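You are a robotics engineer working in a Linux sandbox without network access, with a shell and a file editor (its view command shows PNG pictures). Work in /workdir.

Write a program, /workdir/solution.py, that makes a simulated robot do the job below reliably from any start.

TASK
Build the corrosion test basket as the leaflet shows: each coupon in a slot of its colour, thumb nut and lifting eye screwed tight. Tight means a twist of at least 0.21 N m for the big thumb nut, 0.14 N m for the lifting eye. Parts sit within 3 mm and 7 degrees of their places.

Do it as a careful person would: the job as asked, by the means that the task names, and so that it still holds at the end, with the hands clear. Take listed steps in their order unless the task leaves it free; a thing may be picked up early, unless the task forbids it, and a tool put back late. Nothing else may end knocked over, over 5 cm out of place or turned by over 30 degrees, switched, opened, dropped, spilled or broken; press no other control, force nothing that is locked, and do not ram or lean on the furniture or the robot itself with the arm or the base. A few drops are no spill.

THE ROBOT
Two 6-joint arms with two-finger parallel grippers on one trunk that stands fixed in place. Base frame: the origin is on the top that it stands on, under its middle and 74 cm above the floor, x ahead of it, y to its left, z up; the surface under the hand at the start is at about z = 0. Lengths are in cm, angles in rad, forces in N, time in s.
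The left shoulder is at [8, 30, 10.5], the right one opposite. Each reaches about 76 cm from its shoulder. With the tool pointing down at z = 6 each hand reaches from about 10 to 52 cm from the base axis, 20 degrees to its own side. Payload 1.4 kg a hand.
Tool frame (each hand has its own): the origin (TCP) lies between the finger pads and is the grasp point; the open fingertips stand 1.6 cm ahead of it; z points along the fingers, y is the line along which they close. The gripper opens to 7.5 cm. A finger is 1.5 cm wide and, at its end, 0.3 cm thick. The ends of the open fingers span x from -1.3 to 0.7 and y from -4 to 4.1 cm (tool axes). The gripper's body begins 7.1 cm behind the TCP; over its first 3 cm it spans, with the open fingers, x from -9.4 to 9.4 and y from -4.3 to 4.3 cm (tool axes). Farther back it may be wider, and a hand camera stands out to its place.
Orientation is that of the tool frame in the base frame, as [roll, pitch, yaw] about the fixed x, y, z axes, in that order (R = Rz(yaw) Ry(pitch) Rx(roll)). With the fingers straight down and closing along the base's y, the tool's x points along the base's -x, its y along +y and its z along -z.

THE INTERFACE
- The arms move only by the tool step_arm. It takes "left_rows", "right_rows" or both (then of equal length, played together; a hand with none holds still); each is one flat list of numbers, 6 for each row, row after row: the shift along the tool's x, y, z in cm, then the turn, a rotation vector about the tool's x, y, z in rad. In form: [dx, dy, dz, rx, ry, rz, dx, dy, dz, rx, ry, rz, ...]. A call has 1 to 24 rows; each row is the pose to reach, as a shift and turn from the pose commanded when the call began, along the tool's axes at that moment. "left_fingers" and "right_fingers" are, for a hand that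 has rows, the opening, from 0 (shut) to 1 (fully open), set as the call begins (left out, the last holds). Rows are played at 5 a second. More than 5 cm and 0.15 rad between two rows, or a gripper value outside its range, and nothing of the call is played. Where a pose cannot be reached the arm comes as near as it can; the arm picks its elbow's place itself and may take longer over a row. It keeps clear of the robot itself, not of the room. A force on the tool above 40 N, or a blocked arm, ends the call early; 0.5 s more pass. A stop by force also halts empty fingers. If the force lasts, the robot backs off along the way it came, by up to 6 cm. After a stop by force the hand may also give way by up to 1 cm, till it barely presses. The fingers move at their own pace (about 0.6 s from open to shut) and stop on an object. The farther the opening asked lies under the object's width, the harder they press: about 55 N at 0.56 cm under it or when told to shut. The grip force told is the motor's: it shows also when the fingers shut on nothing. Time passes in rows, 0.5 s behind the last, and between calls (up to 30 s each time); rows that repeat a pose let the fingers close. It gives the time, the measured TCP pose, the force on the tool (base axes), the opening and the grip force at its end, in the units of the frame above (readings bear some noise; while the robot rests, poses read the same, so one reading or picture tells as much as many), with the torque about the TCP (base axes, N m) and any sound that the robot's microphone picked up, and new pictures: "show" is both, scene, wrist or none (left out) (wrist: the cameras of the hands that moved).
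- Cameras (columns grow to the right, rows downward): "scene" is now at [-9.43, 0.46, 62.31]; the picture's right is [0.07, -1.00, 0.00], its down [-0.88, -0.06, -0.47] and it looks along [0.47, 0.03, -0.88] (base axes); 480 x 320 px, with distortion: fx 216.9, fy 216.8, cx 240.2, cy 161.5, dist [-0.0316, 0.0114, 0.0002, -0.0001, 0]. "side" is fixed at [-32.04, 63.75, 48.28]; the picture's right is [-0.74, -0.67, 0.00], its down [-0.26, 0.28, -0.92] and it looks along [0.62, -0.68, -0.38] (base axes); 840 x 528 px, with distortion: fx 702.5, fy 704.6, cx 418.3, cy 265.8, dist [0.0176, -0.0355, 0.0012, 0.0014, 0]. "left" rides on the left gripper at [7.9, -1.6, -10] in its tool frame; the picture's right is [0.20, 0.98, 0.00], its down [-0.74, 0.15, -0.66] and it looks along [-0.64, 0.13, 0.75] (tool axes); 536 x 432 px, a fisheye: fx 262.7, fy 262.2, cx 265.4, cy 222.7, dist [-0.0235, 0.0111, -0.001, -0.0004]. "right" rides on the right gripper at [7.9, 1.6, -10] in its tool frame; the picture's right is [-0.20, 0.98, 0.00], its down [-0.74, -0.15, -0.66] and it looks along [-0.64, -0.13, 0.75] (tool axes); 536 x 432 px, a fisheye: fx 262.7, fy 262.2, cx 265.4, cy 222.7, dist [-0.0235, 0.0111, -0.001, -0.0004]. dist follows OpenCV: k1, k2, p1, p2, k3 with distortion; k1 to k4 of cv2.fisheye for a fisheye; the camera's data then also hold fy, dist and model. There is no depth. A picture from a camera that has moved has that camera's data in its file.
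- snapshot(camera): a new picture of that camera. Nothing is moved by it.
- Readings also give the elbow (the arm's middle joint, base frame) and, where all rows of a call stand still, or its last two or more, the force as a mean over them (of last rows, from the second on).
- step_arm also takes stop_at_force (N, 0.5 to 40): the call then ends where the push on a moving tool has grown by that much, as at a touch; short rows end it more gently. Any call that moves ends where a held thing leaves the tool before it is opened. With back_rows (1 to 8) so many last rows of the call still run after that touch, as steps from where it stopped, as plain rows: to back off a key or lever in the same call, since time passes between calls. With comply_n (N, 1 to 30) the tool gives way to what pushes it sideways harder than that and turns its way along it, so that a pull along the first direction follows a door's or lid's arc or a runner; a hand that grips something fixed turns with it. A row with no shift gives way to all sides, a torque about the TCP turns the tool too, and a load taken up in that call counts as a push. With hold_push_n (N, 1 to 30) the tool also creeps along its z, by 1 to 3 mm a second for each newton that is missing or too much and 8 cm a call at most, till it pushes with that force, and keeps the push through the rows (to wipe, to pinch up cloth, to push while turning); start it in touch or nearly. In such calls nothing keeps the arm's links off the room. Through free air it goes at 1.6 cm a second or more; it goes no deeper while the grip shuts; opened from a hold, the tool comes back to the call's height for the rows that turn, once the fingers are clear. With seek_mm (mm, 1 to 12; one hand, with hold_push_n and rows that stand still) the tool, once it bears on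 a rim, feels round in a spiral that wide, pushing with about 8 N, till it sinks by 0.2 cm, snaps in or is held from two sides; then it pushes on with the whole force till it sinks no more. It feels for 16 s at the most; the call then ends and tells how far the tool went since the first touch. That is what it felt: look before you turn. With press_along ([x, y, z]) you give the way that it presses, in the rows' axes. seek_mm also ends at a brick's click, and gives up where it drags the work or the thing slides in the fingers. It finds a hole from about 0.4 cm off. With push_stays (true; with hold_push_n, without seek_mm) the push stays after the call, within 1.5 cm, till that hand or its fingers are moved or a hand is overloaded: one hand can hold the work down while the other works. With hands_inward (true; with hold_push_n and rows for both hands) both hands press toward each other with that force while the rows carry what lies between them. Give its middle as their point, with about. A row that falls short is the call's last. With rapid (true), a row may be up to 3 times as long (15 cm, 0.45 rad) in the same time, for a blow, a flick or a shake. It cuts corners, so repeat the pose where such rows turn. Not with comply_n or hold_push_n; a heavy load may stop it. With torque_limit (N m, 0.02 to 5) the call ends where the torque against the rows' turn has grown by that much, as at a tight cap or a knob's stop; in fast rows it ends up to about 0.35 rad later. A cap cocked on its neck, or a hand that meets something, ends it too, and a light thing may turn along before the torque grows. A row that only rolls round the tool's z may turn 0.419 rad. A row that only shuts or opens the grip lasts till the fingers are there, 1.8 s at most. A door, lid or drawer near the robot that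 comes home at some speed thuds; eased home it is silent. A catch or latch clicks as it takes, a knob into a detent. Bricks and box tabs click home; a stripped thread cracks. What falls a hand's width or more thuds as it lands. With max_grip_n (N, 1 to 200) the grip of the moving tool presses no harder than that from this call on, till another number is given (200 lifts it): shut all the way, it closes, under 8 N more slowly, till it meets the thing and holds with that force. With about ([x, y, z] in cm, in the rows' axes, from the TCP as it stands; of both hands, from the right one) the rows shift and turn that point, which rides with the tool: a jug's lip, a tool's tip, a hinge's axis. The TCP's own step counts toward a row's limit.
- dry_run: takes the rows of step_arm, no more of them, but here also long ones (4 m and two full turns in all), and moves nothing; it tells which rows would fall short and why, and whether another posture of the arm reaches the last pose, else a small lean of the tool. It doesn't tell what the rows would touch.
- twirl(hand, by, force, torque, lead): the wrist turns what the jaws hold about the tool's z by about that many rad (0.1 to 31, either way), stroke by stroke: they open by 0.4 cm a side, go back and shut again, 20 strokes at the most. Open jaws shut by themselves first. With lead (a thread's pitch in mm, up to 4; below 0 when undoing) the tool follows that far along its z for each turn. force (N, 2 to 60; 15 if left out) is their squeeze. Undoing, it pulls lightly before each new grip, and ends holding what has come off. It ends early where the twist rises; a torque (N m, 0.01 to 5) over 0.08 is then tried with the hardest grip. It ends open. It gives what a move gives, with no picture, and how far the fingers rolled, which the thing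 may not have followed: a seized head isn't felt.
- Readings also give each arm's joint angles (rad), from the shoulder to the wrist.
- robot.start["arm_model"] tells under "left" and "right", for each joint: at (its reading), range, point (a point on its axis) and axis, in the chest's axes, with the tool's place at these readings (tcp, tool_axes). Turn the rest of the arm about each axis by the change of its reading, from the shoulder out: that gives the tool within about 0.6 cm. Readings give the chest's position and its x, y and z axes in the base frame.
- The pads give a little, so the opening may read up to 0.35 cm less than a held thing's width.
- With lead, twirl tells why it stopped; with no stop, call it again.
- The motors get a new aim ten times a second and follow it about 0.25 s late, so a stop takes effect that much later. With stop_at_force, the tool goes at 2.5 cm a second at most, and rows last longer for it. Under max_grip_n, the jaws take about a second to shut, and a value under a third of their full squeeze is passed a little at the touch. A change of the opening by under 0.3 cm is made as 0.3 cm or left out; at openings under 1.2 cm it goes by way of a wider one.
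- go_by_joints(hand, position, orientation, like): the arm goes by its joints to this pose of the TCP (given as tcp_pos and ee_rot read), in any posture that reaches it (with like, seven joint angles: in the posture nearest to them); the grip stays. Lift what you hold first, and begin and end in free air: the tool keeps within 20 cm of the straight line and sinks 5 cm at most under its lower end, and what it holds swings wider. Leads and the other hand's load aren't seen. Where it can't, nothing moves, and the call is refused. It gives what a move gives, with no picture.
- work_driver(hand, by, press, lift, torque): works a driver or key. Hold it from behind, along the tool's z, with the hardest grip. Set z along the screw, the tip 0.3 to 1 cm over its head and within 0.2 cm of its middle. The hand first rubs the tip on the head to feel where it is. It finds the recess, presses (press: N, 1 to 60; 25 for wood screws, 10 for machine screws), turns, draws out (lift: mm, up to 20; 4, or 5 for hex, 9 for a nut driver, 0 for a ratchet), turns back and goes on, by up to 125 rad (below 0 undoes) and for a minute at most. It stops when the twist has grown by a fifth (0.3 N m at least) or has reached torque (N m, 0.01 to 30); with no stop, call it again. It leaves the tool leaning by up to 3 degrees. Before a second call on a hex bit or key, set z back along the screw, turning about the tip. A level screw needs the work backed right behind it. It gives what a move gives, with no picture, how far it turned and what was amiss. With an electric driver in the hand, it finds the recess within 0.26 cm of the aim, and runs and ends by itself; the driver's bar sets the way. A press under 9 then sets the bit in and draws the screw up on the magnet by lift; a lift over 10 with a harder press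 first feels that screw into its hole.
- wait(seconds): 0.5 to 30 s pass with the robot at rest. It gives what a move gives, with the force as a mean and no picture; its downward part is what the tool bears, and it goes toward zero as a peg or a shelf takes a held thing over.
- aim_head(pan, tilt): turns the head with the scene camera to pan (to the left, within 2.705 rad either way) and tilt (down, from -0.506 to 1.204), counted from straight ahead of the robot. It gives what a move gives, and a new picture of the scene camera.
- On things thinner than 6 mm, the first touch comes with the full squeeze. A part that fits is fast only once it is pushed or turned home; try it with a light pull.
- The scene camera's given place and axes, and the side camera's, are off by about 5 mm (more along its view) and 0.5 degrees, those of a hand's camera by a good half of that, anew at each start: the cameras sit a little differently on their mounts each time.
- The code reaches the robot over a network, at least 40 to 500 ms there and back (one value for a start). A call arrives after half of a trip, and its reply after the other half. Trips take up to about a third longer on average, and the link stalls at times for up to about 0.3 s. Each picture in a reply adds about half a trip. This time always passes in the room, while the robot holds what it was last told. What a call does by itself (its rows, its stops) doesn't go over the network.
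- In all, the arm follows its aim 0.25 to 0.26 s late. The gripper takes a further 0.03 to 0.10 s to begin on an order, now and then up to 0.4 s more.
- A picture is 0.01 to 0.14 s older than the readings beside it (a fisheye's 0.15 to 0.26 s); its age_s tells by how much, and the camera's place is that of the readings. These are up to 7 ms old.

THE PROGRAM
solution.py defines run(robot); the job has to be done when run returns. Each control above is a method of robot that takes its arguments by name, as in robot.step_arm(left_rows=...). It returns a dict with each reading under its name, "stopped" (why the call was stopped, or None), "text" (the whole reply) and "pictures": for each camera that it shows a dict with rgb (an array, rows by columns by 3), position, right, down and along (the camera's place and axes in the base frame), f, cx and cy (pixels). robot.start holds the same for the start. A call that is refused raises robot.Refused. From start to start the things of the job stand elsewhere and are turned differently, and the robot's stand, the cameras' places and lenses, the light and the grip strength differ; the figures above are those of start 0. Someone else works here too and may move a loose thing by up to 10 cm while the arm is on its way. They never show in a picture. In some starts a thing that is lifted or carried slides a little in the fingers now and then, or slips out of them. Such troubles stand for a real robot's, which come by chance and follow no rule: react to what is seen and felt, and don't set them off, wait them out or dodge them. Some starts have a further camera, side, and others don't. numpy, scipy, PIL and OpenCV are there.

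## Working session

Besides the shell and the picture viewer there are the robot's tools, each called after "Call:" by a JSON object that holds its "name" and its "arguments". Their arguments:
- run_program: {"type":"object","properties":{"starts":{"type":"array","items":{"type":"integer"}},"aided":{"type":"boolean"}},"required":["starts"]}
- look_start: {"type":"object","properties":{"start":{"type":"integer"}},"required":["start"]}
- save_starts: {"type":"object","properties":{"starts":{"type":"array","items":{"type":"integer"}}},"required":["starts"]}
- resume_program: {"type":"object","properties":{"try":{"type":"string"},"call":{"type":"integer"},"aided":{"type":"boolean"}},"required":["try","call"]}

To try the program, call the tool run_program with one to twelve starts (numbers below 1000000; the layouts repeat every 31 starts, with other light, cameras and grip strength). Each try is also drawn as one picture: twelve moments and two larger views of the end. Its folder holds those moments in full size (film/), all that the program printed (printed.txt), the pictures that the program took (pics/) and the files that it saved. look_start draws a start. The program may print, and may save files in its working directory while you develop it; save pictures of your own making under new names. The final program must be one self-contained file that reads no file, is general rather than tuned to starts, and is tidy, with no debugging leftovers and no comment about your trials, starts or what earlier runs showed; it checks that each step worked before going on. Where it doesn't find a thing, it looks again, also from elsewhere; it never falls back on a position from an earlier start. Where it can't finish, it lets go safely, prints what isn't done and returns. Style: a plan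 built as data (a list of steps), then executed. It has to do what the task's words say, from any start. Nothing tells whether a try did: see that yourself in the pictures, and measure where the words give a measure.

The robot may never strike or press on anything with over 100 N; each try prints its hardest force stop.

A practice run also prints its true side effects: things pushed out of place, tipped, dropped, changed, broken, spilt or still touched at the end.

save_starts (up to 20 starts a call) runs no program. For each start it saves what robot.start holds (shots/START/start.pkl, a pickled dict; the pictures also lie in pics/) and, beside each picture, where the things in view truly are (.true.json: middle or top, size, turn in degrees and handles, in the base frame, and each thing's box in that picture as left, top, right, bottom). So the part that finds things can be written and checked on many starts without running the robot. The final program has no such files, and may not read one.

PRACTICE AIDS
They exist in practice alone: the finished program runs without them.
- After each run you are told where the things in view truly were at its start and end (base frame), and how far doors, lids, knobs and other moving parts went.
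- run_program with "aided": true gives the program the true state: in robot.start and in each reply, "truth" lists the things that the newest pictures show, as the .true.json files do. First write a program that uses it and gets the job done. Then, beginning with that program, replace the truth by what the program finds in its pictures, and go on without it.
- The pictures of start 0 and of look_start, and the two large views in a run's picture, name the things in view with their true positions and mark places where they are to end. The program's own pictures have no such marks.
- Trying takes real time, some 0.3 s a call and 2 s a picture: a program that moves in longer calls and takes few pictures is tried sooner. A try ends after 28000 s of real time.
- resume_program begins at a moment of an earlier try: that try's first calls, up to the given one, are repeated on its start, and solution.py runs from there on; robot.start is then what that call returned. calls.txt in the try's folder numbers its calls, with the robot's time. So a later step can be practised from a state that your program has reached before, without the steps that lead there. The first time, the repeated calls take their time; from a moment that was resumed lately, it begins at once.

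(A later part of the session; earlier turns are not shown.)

```bash
cd /workdir && diff -ru scratch/src_047 src | head -400
```

```text
diff -ru scratch/src_047/e3_fallen.py src/e3_fallen.py
--- scratch/src_047/e3_fallen.py	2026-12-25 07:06:29.260410730 +0000
+++ src/e3_fallen.py	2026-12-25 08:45:21.317366094 +0000
@@ -17,10 +17,10 @@
     return (shares[..., None] * triangles[chosen]).sum(1), normals[chosen] * areas.sum() / count
 
 
-def patches(survey, kind, near):
-    """Places that show about as much of a part's colours as the part would; those near a given place first."""
-    mask = cv2.morphologyEx(survey.mask(1.0, *COLOURS[kind]).astype(np.uint8), cv2.MORPH_OPEN, np.ones((2, 2)))
-    _, _, stats, middles = cv2.connectedComponentsWithStats(mask)
+def patches(survey, kind, free, near):
+    """Free places that show about as much of a part's colours as the part would; those near a given place first."""
+    mask = (survey.mask(1.0, *COLOURS[kind]) & free).astype(np.uint8)
+    _, _, stats, middles = cv2.connectedComponentsWithStats(cv2.morphologyEx(mask, cv2.MORPH_OPEN, np.ones((2, 2))))
     ratios = stats[1:, cv2.CC_STAT_AREA] * CELL ** 2 / (np.linalg.norm(skin(kind)[1], axis=1).sum() / 3)
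     places = MAP_CORNER + CELL * middles[1:, ::-1]
     likeness = np.minimum(ratios, 2 / ratios).clip(0, 1) / (1 + np.linalg.norm(places - near[:2], axis=1) / 25)
@@ -30,49 +30,55 @@
 class Silhouettes:
     """Finds the pose in which a part covers most of its own colours, and least of others, in a few surveys."""
 
-    def __init__(self, kind, surveys):
-        self.kind, self.random = kind, np.random.default_rng(0)
+    def __init__(self, kind, surveys, free):
+        self.kind, self.free, self.random = kind, free, np.random.default_rng(0)
         self.points, self.normals = skin(kind)
         worth = np.array([(name in COLOURS[kind]) - (name in BACKGROUND) for name in Survey.NAMES], np.float32)
         self.pictures = [(survey.view, cv2.GaussianBlur(worth[survey.colours], (0, 0), 0.8)) for survey in surveys]
 
     def match(self, places, every=1):
-        """For each place, the solid angle of the part's colours less that of others, and the whole solid angle."""
+        """For each place, the solid angle of the part's colours less that of others, and the whole solid angle.
+
+        The lower half of an upright guard rod does not count: it mirrors what the rod stands on."""
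         poses, net, whole = lain(self.kind, places), 0.0, 0.0
+        counts = (poses[:, 2, 2, None] < 0.99) | (self.points[::every, 2] > 4.0) | (self.kind != "guard")
         for view, worth in self.pictures:
             T = inv(view.pose) @ poses
             axes = np.swapaxes(T[:, :3, :3], 1, 2)
             points = self.points[::every] @ axes + T[:, None, :3, 3]
             facing = np.maximum(-(self.normals[::every] @ axes * points).sum(2), 0)
-            angles = facing / np.linalg.norm(points, axis=2) ** 3
+            angles = counts * facing / np.linalg.norm(points, axis=2) ** 3
             uv = view.pixels(points).astype(np.float32)
             net += (angles * cv2.remap(worth, uv[..., 0], uv[..., 1], cv2.INTER_LINEAR)).sum(1)
             whole += angles.sum(1)
         return net, whole
 
-    def climb(self, places, spread):
-        """Breeds the best of these places with ever smaller changes. Returns the best one and its match."""
+    def climb(self, places, spread, top):
+        """Breeds the best free places over a block with ever smaller changes. Returns the best one and its match."""
         for round_number in range(14):
-            best = places[np.argsort(-self.match(places, 3 if round_number < 7 else 1)[0])[:25]]
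+            over = distances(places[:, :3] * [1, 1, 0] + top[6] * UP, top[None])[:, 0] < 0.7
+            net = self.match(places, 3 if round_number < 7 else 1)[0]
+            best = places[np.argsort(-net - (over & self.free[cells_of(places)]))[:25]]
             changes = self.random.normal(size=(175, 6)) * spread * 0.8 ** round_number
             places = np.r_[best, np.repeat(best, 7, 0) + changes]
         return best[0], *np.ravel(self.match(best[:1]))
 
     def find(self, xy, tops, span):
-        """The part's pose within span of xy, resting on one of the tops or leaning, and how well it matches there."""
+        """The part's pose within span of xy, leaning or resting on a top (the bench first), and how well it matches."""
         scatter = lambda place, spread: place + self.random.uniform(-1, 1, (1500, 6)) * spread
         level, options = np.array([0.4, 0.4, 0, 0.2, 0, 0]), []
         for top in tops:
             for height, tilt, roll in RESTS[self.kind]:
-                place = self.climb(scatter([*xy, top + height, 0, tilt, roll], [span, span, 0, PI, 0, 0]), level)[0]
-                options += [self.climb(scatter(place + [0, 0, 0, half, 0, 0], level)[:200], level / 2)
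+                spread = [span + height * (not tilt)] * 2 + [0, PI, 0, 0]
+                place = self.climb(scatter([*xy, top[6] + height, 0, tilt, roll], spread), level, top)[0]
+                options += [self.climb(scatter(place + [0, 0, 0, half, 0, 0], level)[:200], level / 2, top)
                             for half in (0, PI)]
         place, net, whole = max(options, key=lambda option: option[1])
         if self.kind in ("coupon", "guard") and len(self.pictures) > 1:
-            free = np.array([1, 1, 1, 0.5, 0.5, 0.5 * (self.kind == "coupon")])
-            places = np.r_[scatter(place, 2 * free), scatter([*xy, 3, 0, 1, 0], [2, 2, 2, PI, 0.7, PI * free[5]])]
-            leaning = self.climb(places, 0.4 * free)
+            loose = np.array([1, 1, 1, 0.5, 0.5, 0.5 * (self.kind == "coupon")])
+            places = np.r_[scatter(place, 2 * loose), scatter([*xy, 3, 0, 1, 0], [2, 2, 2, PI, 0.7, PI * loose[5]])]
+            leaning = self.climb(places, 0.4 * loose, tops[0])
             lowest = apply(lain(self.kind, leaning[0]), self.points)[:, 2].min()
-            if leaning[1] > 1.2 * net and -0.8 < lowest < max(tops) + 0.8:
+            if leaning[1] > 1.2 * net and -0.8 < lowest < tops[:, 6].max() + 0.8:
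                 place, net, whole = leaning
         return lain(self.kind, place), net / whole
diff -ru scratch/src_047/g_bench.py src/g_bench.py
--- scratch/src_047/g_bench.py	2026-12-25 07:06:29.260331490 +0000
+++ src/g_bench.py	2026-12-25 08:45:21.318065125 +0000
@@ -62,6 +62,15 @@
         fixed = [BENCH_TOP] + MAST + BASES + KEEP_OFF + parked
         return np.array(fixed + [row for thing in standing for row in thing.blocks()])
 
+    def tops(self, thing, xy):
+        """The flat blocks on which a small part may rest near this place, the bench top first."""
+        flat = np.array([row for row in self.obstacles(but=[thing]) if max(row[3:5]) > 5 and 0.5 < row[6] < 4])
+        return np.r_[[BENCH_TOP], flat[distances(np.r_[xy, 1.0], flat) < 4]]
+
+    def free_for(self, thing):
+        """The cells where a small part may be. One that stood on the bench at first may have passed for clutter."""
+        return (self.clutter > 1.5) | (thing.kind in LOOKS)
+
     def balls(self, arm, gap):
         """The hand and what it holds as balls in the tool's axes."""
         balls = [hand_balls(arm.side, gap)]
diff -ru scratch/src_047/h_plan.py src/h_plan.py
--- scratch/src_047/h_plan.py	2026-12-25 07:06:29.260355010 +0000
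+++ src/h_plan.py	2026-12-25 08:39:58.632896373 +0000
@@ -56,7 +56,7 @@
     "washer": Handle("washer", [0.1], 2.5),
     "nut": Handle("nut", [0.25], 3.2),
 }
-ACROSS = [sign * lean for sign in (1, -1) for lean in (50, 57, 65, 75, 90, 105, 120)]
+ACROSS = (57, 65, 75, 90, 105, 120, -50, -57, -65, -75, -90, -105, -120)
 LYING_HANDLES = {
     "sleeve": [Handle("sleeve", [2.9], 1.8, (6, 18), ACROSS, 0.9)],
     "coupon": [Handle("coupon", [5.9, 3.5], 2.0, (6, 18), ACROSS, 0.15),
diff -ru scratch/src_047/i_sight.py src/i_sight.py
--- scratch/src_047/i_sight.py	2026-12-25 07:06:29.260395060 +0000
+++ src/i_sight.py	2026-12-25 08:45:21.319034946 +0000
@@ -6,6 +6,7 @@
             ("right", 22, 15)]
 # How far a part may be shifted in its seat, and by how many degrees it may lean there.
 PLAY_IN = {"rack": (0.4, 8), "carrier": (0.1, 4)}
+SUNK = 0.7
 
 
 class Eyes:
@@ -46,11 +47,11 @@
         survey.ignore_wide(thing.middle, 4.8)
         return survey
 
-    def screens(self, arm, but):
-        """The solids that may hide something from the arm's camera."""
+    def screens(self, arm, but, sunk=0.0):
+        """The solids that may hide something from the arm's camera. Sunk a little, they hide nothing that lies on them."""
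         others = [thing for thing in self.bench.things.values() if thing not in but]
         return [solid_at(arm.pose, solid) for solid in hand_solids(arm.gap)] \
-            + [solid for thing in others for solid in thing.solids(thing.pose)]
+            + [solid for thing in others for solid in thing.solids(moved(thing.pose, -sunk * UP))]
 
     @staticmethod
     def model(frame, shown, members=()):
@@ -142,8 +143,8 @@
 
     def spot(self, arm, view, thing):
         """Fits a small part on the bench; a guard rod that lies, both ways round."""
-        frame, screens, lying = thing.pose @ inv(thing.posture), self.screens(arm, [thing]), thing.lying
-        frame, options = at(*frame[:2, 3], 0, yaw_of(frame)), []
+        frame, lying, options = thing.pose @ inv(thing.posture), thing.lying, []
+        frame, screens = at(*frame[:2, 3], 0, yaw_of(frame)), self.screens(arm, [thing], SUNK * (thing.kind not in LOOKS))
         spread = [1, 1, self.spread(arm, frame)[2], 0.005, 0.005, 0.2 if lying else 0.01]
         any_way = thing.kind == "eye" and not thing.sighted
         yaws = np.arange(0, 360, 12) if any_way else (0, -3, 3, -6, 6) if lying else (0,)
@@ -159,6 +160,19 @@
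         thing.local, thing.posture, thing.sighted = at(*found.pose[:3, 3], yaw_of(found.pose)) @ posture, posture, True
         return True
 
+    def find_lean(self, sights, thing):
+        """Notes that a coupon leans, if its outline then fits much better. A sight is a view with its screens."""
+        def fitted(T, view, screens, turn):
+            guess = search(view, thing.edges, [T], 1.2, 0.1, screens)
+            return fit(view, thing.edges, guess, [0.6] * 3 + [turn] * 3, screens, (6, 5, 4, 3, 2, 1.5, 1.5))
+
+        found = lambda T: sum(fitted(T, *sight, 0.02).count for sight in sights)
+        level = np.cross(thing.pose[:3, 2], UP) / np.sin(tilt_of(thing.pose))
+        tipped = [pose(thing.middle, angle * DEG * level) @ pose(-thing.middle) @ thing.pose for angle in (0, -14, 14)]
+        best = max((fitted(T, *sight, 0.15).pose for T in tipped for sight in sights), key=found)
+        if norm((best - thing.pose)[2, :3]) > 0.1 and found(best) > 1.15 * found(thing.pose):
+            self.bench.add(thing.name, best)
+
     def variants(self, frame, thing):
         """The thing's edges as they are lit on the bench, and, less to be trusted, against any background."""
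         lit = self.model(frame, [thing])
diff -ru scratch/src_047/j_skills.py src/j_skills.py
--- scratch/src_047/j_skills.py	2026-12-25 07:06:29.260378900 +0000
+++ src/j_skills.py	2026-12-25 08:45:21.319940586 +0000
@@ -137,17 +137,17 @@
 
     def inspect(self, thing, xy):
         """Looks at a place from two sides. Returns an arm and its view if the small part is there, however it lies."""
-        flat = np.array([row for row in self.bench.obstacles(but=[thing]) if max(row[3:5]) > 5 and 0.5 < row[6] < 4])
-        tops = [0.0, *flat[distances(np.r_[xy, 1.0], flat) < 4, 6]]
-        self.bench.add(thing.name, at_rest(thing.kind, at(*xy, max(tops)))[0])
-        surveys = []
+        tops, free, surveys, sights = self.bench.tops(thing, xy), self.bench.free_for(thing), [], []
+        self.bench.add(thing.name, at_rest(thing.kind, at(*xy, tops[:, 6].max()))[0])
         for arm, T in self.planner.viewpoints(thing, self.arms)[:2]:
             self.bench.go(arm, T, Arm.OPEN)
             surveys.append(self.eyes.single_out(self.eyes.survey(arm), thing, 0.25))
-        T, match = Silhouettes(thing.kind, surveys).find(xy, tops, 4.0) if surveys else (None, 0.0)
+            sights.append((surveys[-1].view, self.eyes.screens(arm, [thing], SUNK)))
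+        T, match = Silhouettes(thing.kind, surveys, free).find(xy, tops, 4.0) if surveys else (None, 0.0)
         if match < 0.3:
             return None
-        self.bench.add(thing.name, T)
+        if self.bench.add(thing.name, T).kind == "coupon":
+            self.eyes.find_lean(sights, thing)
         view = surveys[-1].view
         return (arm, view) if self.eyes.see(arm, view, thing) else self.look_at(thing, self.arms)
 
@@ -158,7 +158,7 @@
             self.eyes.single_out(survey, thing, 0.5)
             if number == 0 and self.backdrop:
                 survey.ignore_unchanged(self.backdrop)
-            for xy in patches(survey, thing.kind, last)[:2 if number else 3] + [last[:2]]:
+            for xy in patches(survey, thing.kind, self.bench.free_for(thing), last)[:2 if number else 3] + [last[:2]]:
                 if all(norm(xy - other) > 3 for other in tried):
                     tried.append(xy)
                     seen = self.inspect(thing, xy)
```

```bash
cd /workdir && cat src/g_bench.py src/h_plan.py
```

```text
# ---------------------------------------------------------------- what is on the bench

RACK_SEATS = {
    **{f"coupon {i + 1}": ("coupon", at(4.2 * i - 10.5, 3.0, 0.4, PI / 2)) for i in range(6)},
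    **{f"guard rod {i + 1}": ("guard", at(2.1 + 4.2 * i, -3.2, 0.4)) for i in range(3)},
    "washer": ("washer", at(-10.5, -3.2, 2.8)),
}
BENCH_TOP = (*cylinder(200, -5, 0), 0)
MAST = [(*cylinder(5.4, 0, 5.5), 0), (*cylinder(4.4, 0, 12), 0), (*cylinder(3.2, 0, 60, -1.0), 0)]
# The bases of the mast and of the arms, as they show in pictures.
BASES = [(*cylinder(4.8, 0, 4.0), 0), (*cylinder(3.0, 0, 10, -0.8), 0)] + [
    row for x, y, _ in SHOULDERS.values()
    for row in ((*cylinder(5.0, 0, 15, x, y), 0), (x, y, 3.7, 10.1, 0, 0, 0.4, 0))]
# What stands on the bench besides the parts is low; farther ahead stand leaflets, which are taller and lean back.
CLUTTER_HEIGHT, LEAFLETS_FROM, LEAFLET_HEIGHT, LEAFLET_LEAN = 17.0, 42.0, 30.0, 0.4
PARKED = np.array([1.5, 0.0, 1.35, 1.3, 0, 0])
UPPER_ARMS = {side: (*cylinder(3.8, 0, 42, x, y + 2 * np.sign(y)), 0) for side, (x, y, _) in SHOULDERS.items()}
# An arm balks where its hand comes within 1 or 2 cm of these blocks.
KEEP_OFF = [row for x, y, _ in SHOULDERS.values()
            for row in ((*cylinder(5.0, 0, 15, x, y), 0), (x, y, 0, 8, 2.7, 0, 4, 0))]
MARGINS = (3.0, 2.2, 1.2, 0.7, 0.3)


class Bench:
    """The arms, the things as last seen, and ways to move among them."""

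    def __init__(self, robot):
        self.robot = robot
        self.calibration = Calibration()
        self.arms = {side: Arm(robot, side, self.calibration) for side in SHOULDERS}
        self.things = {}
        self.clutter = np.full(MAP.shape[:2], 99.0)
        self.random = np.random.default_rng(0)

    def add(self, name, T):
        """Notes a thing that rests on the bench, roughly in the pose T."""
        thing = self.things[name] = self.things.get(name) or Thing(name, name, T)
        thing.local, thing.bearer, thing.sighted = T, None, False
        thing.posture = inv(at(*thing.middle[:2], 0, yaw_of(T))) @ T
        if name in Calibration.LANDMARKS:
            self.calibration.put(name, T)
        if name == "rack" and "washer" not in self.things:
            self.things.update({part: Thing(part, kind, seat, thing) for part, (kind, seat) in RACK_SEATS.items()})
        return thing

    def borne_by(self, bearer):
        return [thing for thing in self.things.values() if thing.bearer is bearer]

    def held(self):
        return next((thing for thing in self.things.values() if thing.held), None)

    def family(self, thing):
        return [thing] + [member for child in self.borne_by(thing) for member in self.family(child)]

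    def load_of(self, arm):
        return [member for held in self.borne_by(arm) for member in self.family(held)]

    def obstacles(self, arm=None, but=()):
        """The blocks that are in the way, with the parked arm if they are asked for the other one."""
        standing = [thing for thing in self.things.values() if thing not in but and thing.root.bearer is None]
        parked = [(*cylinder(7.5, 0, 42, x, y), 0) for side, (x, y, _) in SHOULDERS.items() if arm and side != arm.side]
        fixed = [BENCH_TOP] + MAST + BASES + KEEP_OFF + parked
        return np.array(fixed + [row for thing in standing for row in thing.blocks()])

    def tops(self, thing, xy):
        """The flat blocks on which a small part may rest near this place, the bench top first."""
        flat = np.array([row for row in self.obstacles(but=[thing]) if max(row[3:5]) > 5 and 0.5 < row[6] < 4])
        return np.r_[[BENCH_TOP], flat[distances(np.r_[xy, 1.0], flat) < 4]]

    def free_for(self, thing):
        """The cells where a small part may be. One that stood on the bench at first may have passed for clutter."""
        return (self.clutter > 1.5) | (thing.kind in LOOKS)

    def balls(self, arm, gap):
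        """The hand and what it holds as balls in the tool's axes."""
        balls = [hand_balls(arm.side, gap)]
        for thing in self.load_of(arm):
            own = thing.balls()
            balls.append(np.c_[apply(inv(arm.pose) @ thing.pose, own[:, :3]), own[:, 3]])
        return np.concatenate(balls)

    def room(self, poses, balls, blocks):
        """For each pose, how far each ball stays from the blocks and the clutter."""
        points = balls[:, :3] @ np.swapaxes(poses[:, :3, :3], 1, 2) + poses[:, None, :3, 3]
        low, high = points.min((0, 1)) - 5, points.max((0, 1)) + 5
        size = blocks[:, 2:5].sum(1)[:, None]
        near = ((blocks[:, :2] + size > low[:2]) & (blocks[:, :2] - size < high[:2])).all(1) & (blocks[:, 6] > low[2])
        x, y, z = np.moveaxis(points, -1, 0)
        footing = np.stack([np.clip(LEAFLETS_FROM, x - LEAFLET_LEAN * np.abs(z), x), y], -1)
        above = z - np.where(x > LEAFLETS_FROM, LEAFLET_HEIGHT, CLUTTER_HEIGHT)
        free = np.hypot(self.clutter[cells_of(footing)], np.maximum(above, 0))
        if near.any():
            free = np.minimum(free, distances(points.astype(np.float32), blocks[near].astype(np.float32)).min(2))
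        return free - balls[:, 3]

    def leeway(self, poses, balls):
        """For each pose, less than 1 where the hand comes so near an arm's base that its arm may balk."""
        points = balls[:, :3] @ np.swapaxes(poses[:, :3, :3], 1, 2) + poses[:, None, :3, 3]
        room = distances(points.astype(np.float32), np.array(KEEP_OFF, np.float32)).min(2) - balls[:, 3]
        return np.interp(room.min(1), (0, 2.2, 4), (0.1, 0.5, 1))

    def route(self, arm, goal, gap, margin):
        """Joint angles to pass on the way to the tool pose goal: straight there, or by way of places higher up.

        The way keeps the margin from everything, except near its ends. None if there is no such way."""
        balls, blocks = self.balls(arm, gap), self.obstacles(arm)
        first, last = arm.joints, arm.solve(goal)
        ends = arm.pose_at([first, last])
        room = self.room(ends, balls, blocks)

        def free(a, b):
            count = int(norm((b - a) * JOINT_LEVERS) / 1.0) + 2
            poses = arm.pose_at(np.linspace(a, b, count))
            away = np.linalg.norm(poses[:, None, :3, 3] - ends[:, :3, 3], axis=2)
            needed = np.minimum(margin, (np.minimum(room, 1.0).min(1) - 0.2 + 0.09 * margin * away).min(1))
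            return all((self.room(poses[i::4], balls, blocks).min(1) >= needed[i::4]).all()
                       for i in range(min(4, count)))

        def above(T, q, rise):
            for lean in (0, 10, 20, 30, 45, 60):
                raised = moved(T, rise * UP)
                raised[:3, :3] = pose(rotvec=polar(lean * DEG, q[0] - PI / 2))[:3, :3] @ T[:3, :3]
                if arm.slack(raised) > 0.05:
                    return [arm.joints_at(raised)]
            return []

        def anywhere(q):
            turn = q[0] + self.random.normal(0, 0.3)
            place = SHOULDERS[arm.side] + polar(self.random.uniform(18, 42), turn, self.random.uniform(4, 20))
            T = tool(place, turn + self.random.uniform(-1, 1), self.random.uniform(0.3, 0.9))
            return [arm.joints_at(T)] if arm.slack(T) > 0.05 else []

        if free(first, last):
            return [last]
        outs, ins = [first], [last]
        for rise in (2, 4, 7, 11, 16, 22) + (None,) * 60:
            for near, far, T in ((outs, ins, ends[0]), (ins, outs, ends[1])):
                for q in above(T, near[0], rise) if rise else anywhere(near[0]):
                    parent = next((way for way in near if free(way[-6:], q)), None)
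                    if parent is None:
                        continue
                    near.append(np.r_[parent, q])
                    for other in far:
                        if free(q, other[-6:]):
                            a, b = (near[-1], other) if near is outs else (other, near[-1])
                            return list(a.reshape(-1, 6)[1:]) + list(b.reshape(-1, 6)[::-1])
        return None

    def make_way_for(self, arm):
        for other in self.arms.values():
            if other is not arm:
                self.park(other)

    def go(self, arm, goal, opening=None):
        """Brings the tool to the pose goal, clear of everything, with the other arm out of the way."""
        self.make_way_for(arm)
        self.travel(arm, goal, opening)

    def travel(self, arm, goal, opening=None, widest=2.2):
        routes = (self.route(arm, goal, max(arm.gap, opening or 0), margin) for margin in MARGINS if margin <= widest)
        route, path, last = next(filter(None, routes), None), [], arm.joints
        if route is None:
            arm.shunned.append(arm.reading_for(arm.solve(goal)))
            raise Trouble(f"the {arm.side} arm finds no free way")
        for q in route:
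            count = int(norm((q - last) * JOINT_LEVERS) / (3.0 if arm.load > 8 else 5.5)) + 2
            path += list(last + np.outer(0.5 - 0.5 * np.cos(np.arange(1, count + 1) * PI / count), q - last))
            last = q
        arm.parked = False
        arm.follow(np.array(path), opening=opening)

    def approach(self, arm, goal):
        """A short move, in a straight line if nothing is in the way."""
        self.make_way_for(arm)
        start = arm.pose
        poses = np.array([between(start, goal, share) for share in np.linspace(0, 1, 12)])
        if arm.slack(poses).min() > 0 and self.room(poses, self.balls(arm, arm.gap), self.obstacles(arm)).min() > 0.1:
            if norm(goal[:3, 3] - start[:3, 3]) > 1.5:
                arm.straight(goal)
        else:
            self.travel(arm, goal, widest=1.2)

    def withdraw(self, arm, T, rise):
        """Takes the open fingers off what they held at the tool pose T: upward, or backward if that is freer."""
        balls, blocks, options = self.balls(arm, arm.gap), self.obstacles(arm), []
        for way in (UP, UP - T[:3, 2], -T[:3, 2], -T[:3, 2] * [1, 1, 0] + 0.01 * UP):
            poses = np.array([moved(T, way / norm(way) * far) for far in np.linspace(0.3, rise, 8)])
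            poses = poses[np.cumprod(arm.slack(poses) > 0) > 0]
            if len(poses):
                room = self.room(poses, balls, blocks).min(1)
                merit = min(room.min(), 0.25) * 10 + min(room[-1], 1.0) + len(poses) / 8 - 0.05 * len(options)
                options.append((merit, poses[-1]))
        if options:
            arm.straight(max(options, key=lambda option: option[0])[1], T, pace=0.8)

    def park(self, arm):
        if not arm.parked:
            self.travel(arm, arm.pose_at(PARKED * [1 if arm.side == "left" else -1, 1, 1, 1, 1, 1]), widest=3.0)
            arm.parked = True


# ---------------------------------------------------------------- choosing grips

PAD = np.array([0.05, 0.0, 1.1])
YAWS = np.arange(24) * 15 * DEG
# A part's weight and the squeeze that holds it (N), and after how many steps of yaw it looks the same again.
TRAITS = {"foot": (12.3, 60, 24), "carrier": (3.3, 60, 24), "sleeve": (0.0, 60, 1), "coupon": (0.3, 35, 12),
          "guard": (0.4, 35, 1), "keeper": (1.0, 35, 8), "washer": (0.0, 35, 1), "nut": (0.4, 35, 1),
          "eye": (0.4, 60, 1)}


class Handle:
    """Ways to hold a kind of part where it is so wide: for each height and lean, one at each yaw of the tool.

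    The heights are the fingertips' on a part that stands. With clearance they are the pads', and the fingers reach
    no farther than that past the axis of a part that lies. Keyed parts are held at those yaws only. A handle that is
    not final serves only to move the part on the bench."""

    def __init__(self, kind, heights, width, keyed=range(24), leans=range(-30, 51, 10), clearance=None, final=True):
        self.width, self.final = width, final
        self.weight, self.squeeze, self.symmetry = TRAITS[kind]
        self.hover = KINDS[kind][1][-1][-1] - min(heights) + 1.2
        self.press = 0.4 * (kind == "washer" or (clearance or 1) < 0.6)
        holds = [self.hold(height, lean * DEG, clearance) for height in heights for lean in leans]
        self.holds = np.array([[at(0, 0, 0, yaw) @ hold for yaw in YAWS] for hold in holds])
        balls = hand_balls("left", width + 1.8)
        points = balls[:, :3] @ np.swapaxes(self.holds[..., :3, :3], -1, -2) + self.holds[..., None, :3, 3]
        room = distances(points, np.array(Thing(kind, kind, np.eye(4)).blocks())).min(-1) - balls[:, 3]
        self.usable = (room / needed_room(balls)).min(-1) > 0.7
        self.usable[:, [i for i in range(24) if i not in keyed]] = False

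    @staticmethod
    def hold(height, lean, clearance):
        T = tool(height * UP, 0, lean) @ pose(-PAD)
        if clearance is None:
            return moved(T, (0.45 * np.cos(lean) + 0.62 * abs(np.sin(lean))) * UP)
        reach = np.max(np.sign(lean) * apply(T, FINGER_BALLS[:, :3])[:, 0] + FINGER_BALLS[:, 3])
        return moved(T, (-np.sign(lean) * max(reach + 0.07 - clearance, 0), 0, 0))

    def fits(self, gap):
        """Whether fingers that have shut to this gap hold the part."""
        return gap > 0.06 and abs(gap - self.width + 0.08) < 0.35


def needed_room(balls):
    """The fingertips may come closer to things than the rest of the hand."""
    return 0.12 + 0.07 * np.linalg.norm(balls[:, :3] - PAD, axis=1) * (balls[:, 2] < 0.5)


STANDING_HANDLES = {
    "foot": Handle("foot", [10.5], 0.8),
    "carrier": Handle("carrier", [2.05], 2.4, leans=(-25, -20, -15, 0, 15, 30, 45)),
    "sleeve": Handle("sleeve", [2.3], 1.8),
    "coupon": Handle("coupon", [5.4], 0.3, (0, 12), range(-30, 51, 5)),
    "guard": Handle("guard", [5.6], 1.0),
    "keeper": Handle("keeper", [1.05], 2.4),
    "washer": Handle("washer", [0.1], 2.5),
    "nut": Handle("nut", [0.25], 3.2),
}
ACROSS = (57, 65, 75, 90, 105, 120, -50, -57, -65, -75, -90, -105, -120)
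LYING_HANDLES = {
    "sleeve": [Handle("sleeve", [2.9], 1.8, (6, 18), ACROSS, 0.9)],
    "coupon": [Handle("coupon", [5.9, 3.5], 2.0, (6, 18), ACROSS, 0.15),
               Handle("coupon", [5.9], 0.3, (0, 12), ACROSS, 1.0)],
    "guard": [Handle("guard", [5.9, 3.8, 1.5], 1.0, (6, 18), ACROSS, 0.5)],
    "eye": [Handle("eye", [EYE_RING], 3.1, (6, 18), (80, 85, 90, 100, 110), np.inf),
            Handle("eye", [0.9], 2.1, (5, 6, 7, 17, 18, 19), (*range(-140, -59, 10), *range(60, 141, 10)), np.inf,
                   final=False)],
}
TURNING_HANDLES = {
    "nut": STANDING_HANDLES["nut"],
    "eye": Handle("eye", [0.8], 2.1, (0, 12), range(-10, 21, 5), np.inf),
}
STROKE_GAP = 5.2
BEST_STATION = np.array([21.0, 1.0])


def penalty(merit):
    """What a grip of this merit costs when ways of doing the whole job are compared."""
    return (2.6 - merit) ** 2 + 8 * max(1 - merit, 0) if merit else 50


class Goal:
    """A pose for a part on a bearer (None: the bench), reached from rise above. No grip for it beats its worth."""

    def __init__(self, T, bearer, rise, worth=3.0):
        self.pose, self.bearer, self.rise, self.worth = T, bearer, rise, worth
        self.merits = {}
< truncated lines 289-309 >
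...above; 0: not.

        Fingertips that already hold the thing may graze what lies under it."""
        slack = np.minimum(arm.slack(tools), arm.slack(moved(tools, rise * UP)))
        spare_slack = slack - (0.04 if rise else -0.015)
        merits, reached = np.zeros(len(tools)), spare_slack > 0
        if reached.any():
            balls = np.r_[hand_balls(arm.side, width + spare), finger_balls(width)]
            room = self.bench.room(tools[reached], balls, self.bench.obstacles(arm, self.bench.family(thing)))
            ratio = room / needed_room(balls)
            tips, rest = ratio[:, balls[:, 2] > 0.5].min(1), ratio[:, balls[:, 2] <= 0.5].min(1)
            lean = np.arccos(np.clip(-tools[reached, 2, 2], -1, 1))
            ease = np.minimum(slack[reached] / 0.2, 1) + np.minimum(rest / 2, 1) + 0.6 - 0.5 * lean
            ease *= np.interp(spare_slack[reached], (0, 0.055), (0.05, 1))
            ease *= self.bench.leeway(tools[reached], balls)
            ease *= tips > (-1.0 if thing.held else 0.3)
            merits[reached] = np.maximum(ease, 0) * np.clip((rest - 0.4) / 0.5, 0, 1) ** 2
        return merits

    def rate(self, arm, thing, handle, T, rise, wanted, spare):
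        """The merits of the handle's wanted holds on the thing at pose T."""
        merits = np.zeros(wanted.shape)
        merits[wanted] = self.merits(arm, thing, T @ handle.holds[wanted], handle.width, spare, rise)
        return merits

    @staticmethod
    def handles(thing, T):
        return LYING_HANDLES[thing.kind] if tilt_of(T) > 0.3 else [STANDING_HANDLES[thing.kind]]

    def picks(self, arm, thing, handle, T, wanted=True):
        return self.rate(arm, thing, handle, T, 3.0 if tilt_of(T) > 0.3 else handle.hover, handle.usable & wanted, 1.8)

    def places(self, arm, thing, handle, goal):
        """The merits of the handle's holds at the goal, for each turn of the part that looks the same there."""
        if (arm, handle) not in goal.merits:
            shifts = range(0, 24, handle.symmetry if goal.bearer else 24)
            wanted = np.any([np.roll(handle.usable, shift, 1) for shift in shifts], 0)
            wanted &= handle.final or not goal.bearer
            merits = np.minimum(self.rate(arm, thing, handle, goal.pose, goal.rise, wanted, 0.9), goal.worth)
            goal.merits[arm, handle] = np.array([np.roll(merits, -shift, 1) for shift in shifts])
        return goal.merits[arm, handle]

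    def direct(self, thing, goals, T=None):
        """The best grip for taking the thing from where it is, or from the pose T, straight to one of the goals."""
        T, grips = thing.grounded if T is None else T, []
        for arm in self.bench.arms.values() if goals else ():
            for handle in self.handles(thing, T):
                places = [self.places(arm, thing, handle, goal) for goal in goals]
                picks = self.picks(arm, thing, handle, T, np.concatenate(places).any(0))
                for goal, merits in zip(goals, places):
                    least = np.minimum(picks, merits)
                    merits = (least > 0) * (0.7 * least + 0.15 * (picks + merits))
                    turn, row, yaw = np.unravel_index(merits.argmax(), merits.shape)
                    grips.append(Grip(min(merits.max(), goal.worth), arm, handle, handle.holds[row, yaw],
                                      goal.pose @ at(0, 0, 0, YAWS[turn * handle.symmetry]), goal.bearer))
        return best_of(grips)

    def as_held(self, thing, goal, rise):
        """Of the poses that look the same as the goal, the best one for a thing as it is held; None if none will do."""
        goals = np.array([goal @ at(0, 0, 0, yaw) for yaw in YAWS[::thing.bearer.handle.symmetry]])
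        merits = self.merits(thing.bearer, thing, goals @ inv(thing.local), thing.bearer.handle.width, 0.9, rise)
        return goals[merits.argmax()] if merits.any() else None

    def free_places(self, radius, but):
        """Places between the arms where a thing of this radius can stand, and the room around it there."""
        places = np.array([(x, y, 0.5) for x in np.arange(12, 42, 1.5) for y in np.arange(-24, 24.1, 1.5)])
        blocks = self.bench.obstacles(but=but)[1:]
        blocks[:, 5] = 0
        room = np.minimum(distances(places, blocks).min(1), self.bench.clutter[cells_of(places)] - 2) - radius
        return places[room > 1.2, :2], room[room > 1.2]

    def detour(self, thing, goals, aside=0.0):
        """The best grip for putting the thing down, at least aside from the first goal, where it can go on from."""
        radius = max(thing.shape[0][4], 2.5, thing.shape[-1][-1] / 2)
        spots, room = self.free_places(radius, self.bench.family(thing))
        reach = np.array([np.linalg.norm(spots - shoulder[:2], axis=1) for shoulder in SHOULDERS.values()])
        order = np.argsort(np.maximum(reach.max(0), 38) - 2 * np.minimum(room, 6))
        best, tried = Grip(0.0), []
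        for spot in spots[order]:
            if len(tried) == 12 or best.merit > 1.5:
                break
            if norm(spot - goals[0].pose[:2, 3]) > aside and all(norm(spot - other) > 5 for other in tried):
                tried.append(spot)
                stops = [Goal(T, None, 3.0, 0.85 * self.direct(thing, goals, T).merit)
                         for yaw in YAWS[::2] for T in at_rest(thing.kind, at(*spot, 0, yaw))]
                best = best_of([best, self.direct(thing, [stop for stop in stops if stop.worth > best.merit])])
        return best

    def way(self, thing, goal):
        """The first grip on the thing's way to the goal: straight there, or by a seat in the rack or the bench."""
        rack, goals = self.bench.things["rack"], [goal]
        if self.direct(thing, goals).merit < 1.2 and thing.kind in ("coupon", "guard"):
            taken = [part.local[:3, 3] for part in self.bench.borne_by(rack)]
            goals += [Goal(rack.pose @ seat, rack, 2.2, 0.85 * self.direct(thing, [goal], rack.pose @ seat).merit)
                      for kind, seat in RACK_SEATS.values()
                      if kind == thing.kind and all(norm(seat[:3, 3] - place) > 1 for place in taken)]
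        grip = self.direct(thing, goals)
        return best_of([grip, self.detour(thing, goals)]) if grip.merit < 1.2 and thing.bearer is None else grip

    def choose(self, thing, goal):
        """The first grip on the best way to the goal, with either end for its top if the thing's ends are alike."""
        grip = self.way(thing, goal)
        if thing.lying and thing.kind in REVERSIBLE:
            thing.reverse()
            other = self.way(thing, goal)
            if other.merit > grip.merit:
                return other
            thing.reverse()
        return grip

    def stroke(self, thing, T):
        """The best arm and hold for half turns of a part at T; the hold is the one in the middle of the stroke."""
        handle, grips = TURNING_HANDLES[thing.kind], []
        for arm in self.bench.arms.values():
            wanted = np.tile(handle.usable.any(1)[:, None], 24)
            merits = self.rate(arm, thing, handle, T, 0.0, wanted, STROKE_GAP - handle.width)
            merits = np.min([np.roll(merits, shift, 1) for shift in range(-6, 7)], 0)
            grips.append(Grip(merits.max(), arm, handle, handle.holds.reshape(-1, 4, 4)[merits.argmax()]))
        return best_of(grips)

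    def viewpoints(self, thing, arms):
        """Arms and tool poses for a clear look at a thing, the best first and each well apart from the others."""
        bench, target, options = self.bench, thing.middle, []
        whole = bench.family(thing if thing.slotted else thing.root)
        others = [other for other in bench.things.values() if other not in whole]
        solids = [solid for other in others for solid in other.solids(other.pose)]
        marks = (apply(thing.pose, thing.balls()[:, :3]) if thing.lying or thing.slotted else target[None]) + 0.5 * UP
        back = {"rack": 17, "foot": 15, "carrier": 11, "keeper": 11}.get(thing.kind, 8) + 4 * (not thing.sighted)
        choices = np.array([(yaw * DEG, lean * DEG, aside)
                            for yaw in range(-90, 91, 15) for lean in range(0, 61, 10) for aside in (0, 0.5, -0.5)])
        for arm in arms:
            tools = np.array([tool(target, heading(arm.side, target) + yaw, lean) @ at(0, aside * (back + 10), -back)
                              for yaw, lean, aside in choices])
            slack = arm.slack(tools)
            room = bench.room(tools, bench.balls(arm, Arm.OPEN), bench.obstacles(arm)).min(1)
            merit = (np.minimum(slack / 0.3, 1) + np.minimum(room / 5, 1) - np.abs(choices - [0, 0.35, 0]) @ [0.2, 1, 2]
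                     - 0.02 * norm(target - SHOULDERS[arm.side]) - 0.6 * arm.parked)
            for i in np.flatnonzero((slack > 0.08) & (room > 2.3)):
                eye = (tools[i] @ arm.mount)[:3, 3]
                unseen = np.mean([hidden(eye, marks, solids, margin) for margin in (0.2, 1.0)])
                options.append((merit[i] - 4 * max(unseen, thing.deceives(eye)), arm, tools[i]))
        chosen = []
        for _, arm, T in sorted(options, key=lambda option: -option[0]):
            if all(norm((T @ arm.mount - S @ other.mount)[:3, 3]) > 9 for other, S in chosen):
                chosen.append((arm, T))
        return chosen

    def aiming_poses(self, arm, thing, entry):
        """Tool poses near the part's entry from which the camera sees past what the hand holds, the best first.

        The end of a slender part should show against the bare bench."""
        bench, options = self.bench, []
        asides = (7.5, 10.5, 13.5) if thing.shape[0][4] > 3 else (0.5, 2.5, 4.0, 5.5)
        standing = [solid for other in bench.things.values() if not other.held for solid in other.solids(other.pose)]
        shifts = [polar(aside, yaw, rise) for aside in asides for yaw in YAWS[::2] for rise in (1.6, 3.0)]
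        tools = np.array([moved(entry, shift) @ inv(thing.local) for shift in shifts])
        room = bench.room(tools, bench.balls(arm, arm.gap), bench.obstacles(arm)).min(1)
        marks = [polar(5.6, yaw, 2.0) for yaw in YAWS[::2]] + [z * UP for z in (6, 9, 12, 14.5)]
        marks = np.r_[apply(bench.things["foot"].pose, marks), [entry[:3, 3]] * 4]
        for T, shift, slack, free in zip(tools, shifts, arm.slack(tools), room):
            if slack > 0.03 and free > 0.3:
                camera = T @ arm.mount
                solids = [solid_at(T, solid) for solid in hand_solids(arm.gap)] + thing.solids(T @ thing.local)
                ahead = apply(inv(camera), marks)
                clear = ~hidden(camera[:3, 3], marks, solids, 0.2) & (np.hypot(*ahead.T[:2]) < 1.1 * ahead[:, 2])
                merit = 5 * min(clear.mean(), 0.75) + min(slack / 0.2, 1) + min(free, 1) - 0.13 * norm(shift)
                if thing.kind in ("coupon", "guard"):
                    ends = apply(T @ thing.local, np.outer([-1.5, -0.7, 0, 1, 2.5], UP))
                    merit -= hidden(camera[:3, 3], ends, standing, 0.4).mean()
                    merit -= hidden(camera[:3, 3], 3 * ends[:3] - 2 * camera[:3, 3], standing, 0.4).mean()
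                options.append((merit, T))
        chosen = []
        for _, T in sorted(options, key=lambda option: -option[0]):
            if all(norm((T - other)[:3, 3]) > 3 for other in chosen):
                chosen.append(T)
        return chosen

    def rehearse(self, steps, station, limit):
        """The cost of the steps with the foot at this station; gives up at the limit."""
        things, cost = self.bench.things, 1.5 * max(17 - station[0, 3], 0)
        before = [(thing, thing.local, thing.bearer) for thing in things.values()]
        things["foot"].local = station
        for step in steps:
            if cost >= limit:
                break
            thing = things[step.part]
            goal = Goal(things[step.on].pose @ step.seat, things[step.on], step.depth + 0.8)
            if step.action == "screw":
                merit = self.stroke(thing, goal.pose).merit
            else:
                merit = self.direct(thing, [goal]).merit
                by_detour = 0.45 * max(merits.max() for merits in goal.merits.values())
                if merit < by_detour and thing.bearer is None:
                    liftable = max(self.picks(arm, thing, handle, thing.grounded).max() for arm, handle in goal.merits)
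                    merit = max(merit, min(0.45 * liftable, by_detour))
            thing.local, thing.bearer = step.seat, things[step.on]
            cost += penalty(merit)
        for thing, local, bearer in before:
            thing.local, thing.bearer = local, bearer
        return cost

    def clearing(self, steps):
        """A part that lies where the foot would stand best, and a grip that moves it aside; None if there is none."""
        things = self.bench.things
        gap = lambda step: norm(things[step.part].middle[:2] - BEST_STATION) - things[step.part].shape[0][4]
        for step in sorted((step for step in steps if step.action == "fit"), key=gap):
            thing = things[step.part]
            if thing.bearer is None and gap(step) < 9:
                goal = Goal(at(*BEST_STATION) @ step.seat, things[step.on], step.depth + 0.8)
                grip = self.detour(thing, [goal], 11 + thing.shape[0][4])
                if grip.merit > 0.85:
                    return thing, grip
        return None

    def station(self, steps):
        """Where to build: a grip that moves the foot there (None where it stands well as it is), and the cost."""
        foot = self.bench.things["foot"]
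        spots, room = self.free_places(6.0, [foot])
        left, right = (np.linalg.norm(spots - shoulder[:2], axis=1) for shoulder in SHOULDERS.values())
        awkward = (np.maximum(left - 35, 0) + np.maximum(right - 32, 0) + np.maximum(26 - np.minimum(left, right), 0)
                   + np.maximum(18 - spots[:, 0], 0) + np.maximum(3 - room, 0))
        best, least, tried = None, self.rehearse(steps, foot.pose, np.inf) - 1.0, []
        moving = lambda grip: 0.3 * penalty(grip.merit)
        for spot in spots[np.argsort(awkward)]:
            if len(tried) >= (5 if least < 5.5 else 12 if least < 9 else 30):
                break
            if all(norm(spot - other) > 3.5 for other in tried):
                tried.append(spot)
                for yaws in YAWS.reshape(6, 4).T:
                    goals = [Goal(at(*spot, 0, yaw_of(foot.pose) + yaw), None, 5.5) for yaw in yaws]
                    grips = [grip for grip in (self.direct(foot, [goal]) for goal in goals) if grip.merit]
                    if grips:
                        grip = min(grips, key=lambda one: moving(one) + self.rehearse(steps[:1], one.goal, np.inf))
                        cost = moving(grip) + self.rehearse(steps, grip.goal, least - moving(grip))
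                        if cost < least:
                            best, least = grip, cost
        return best, least
```

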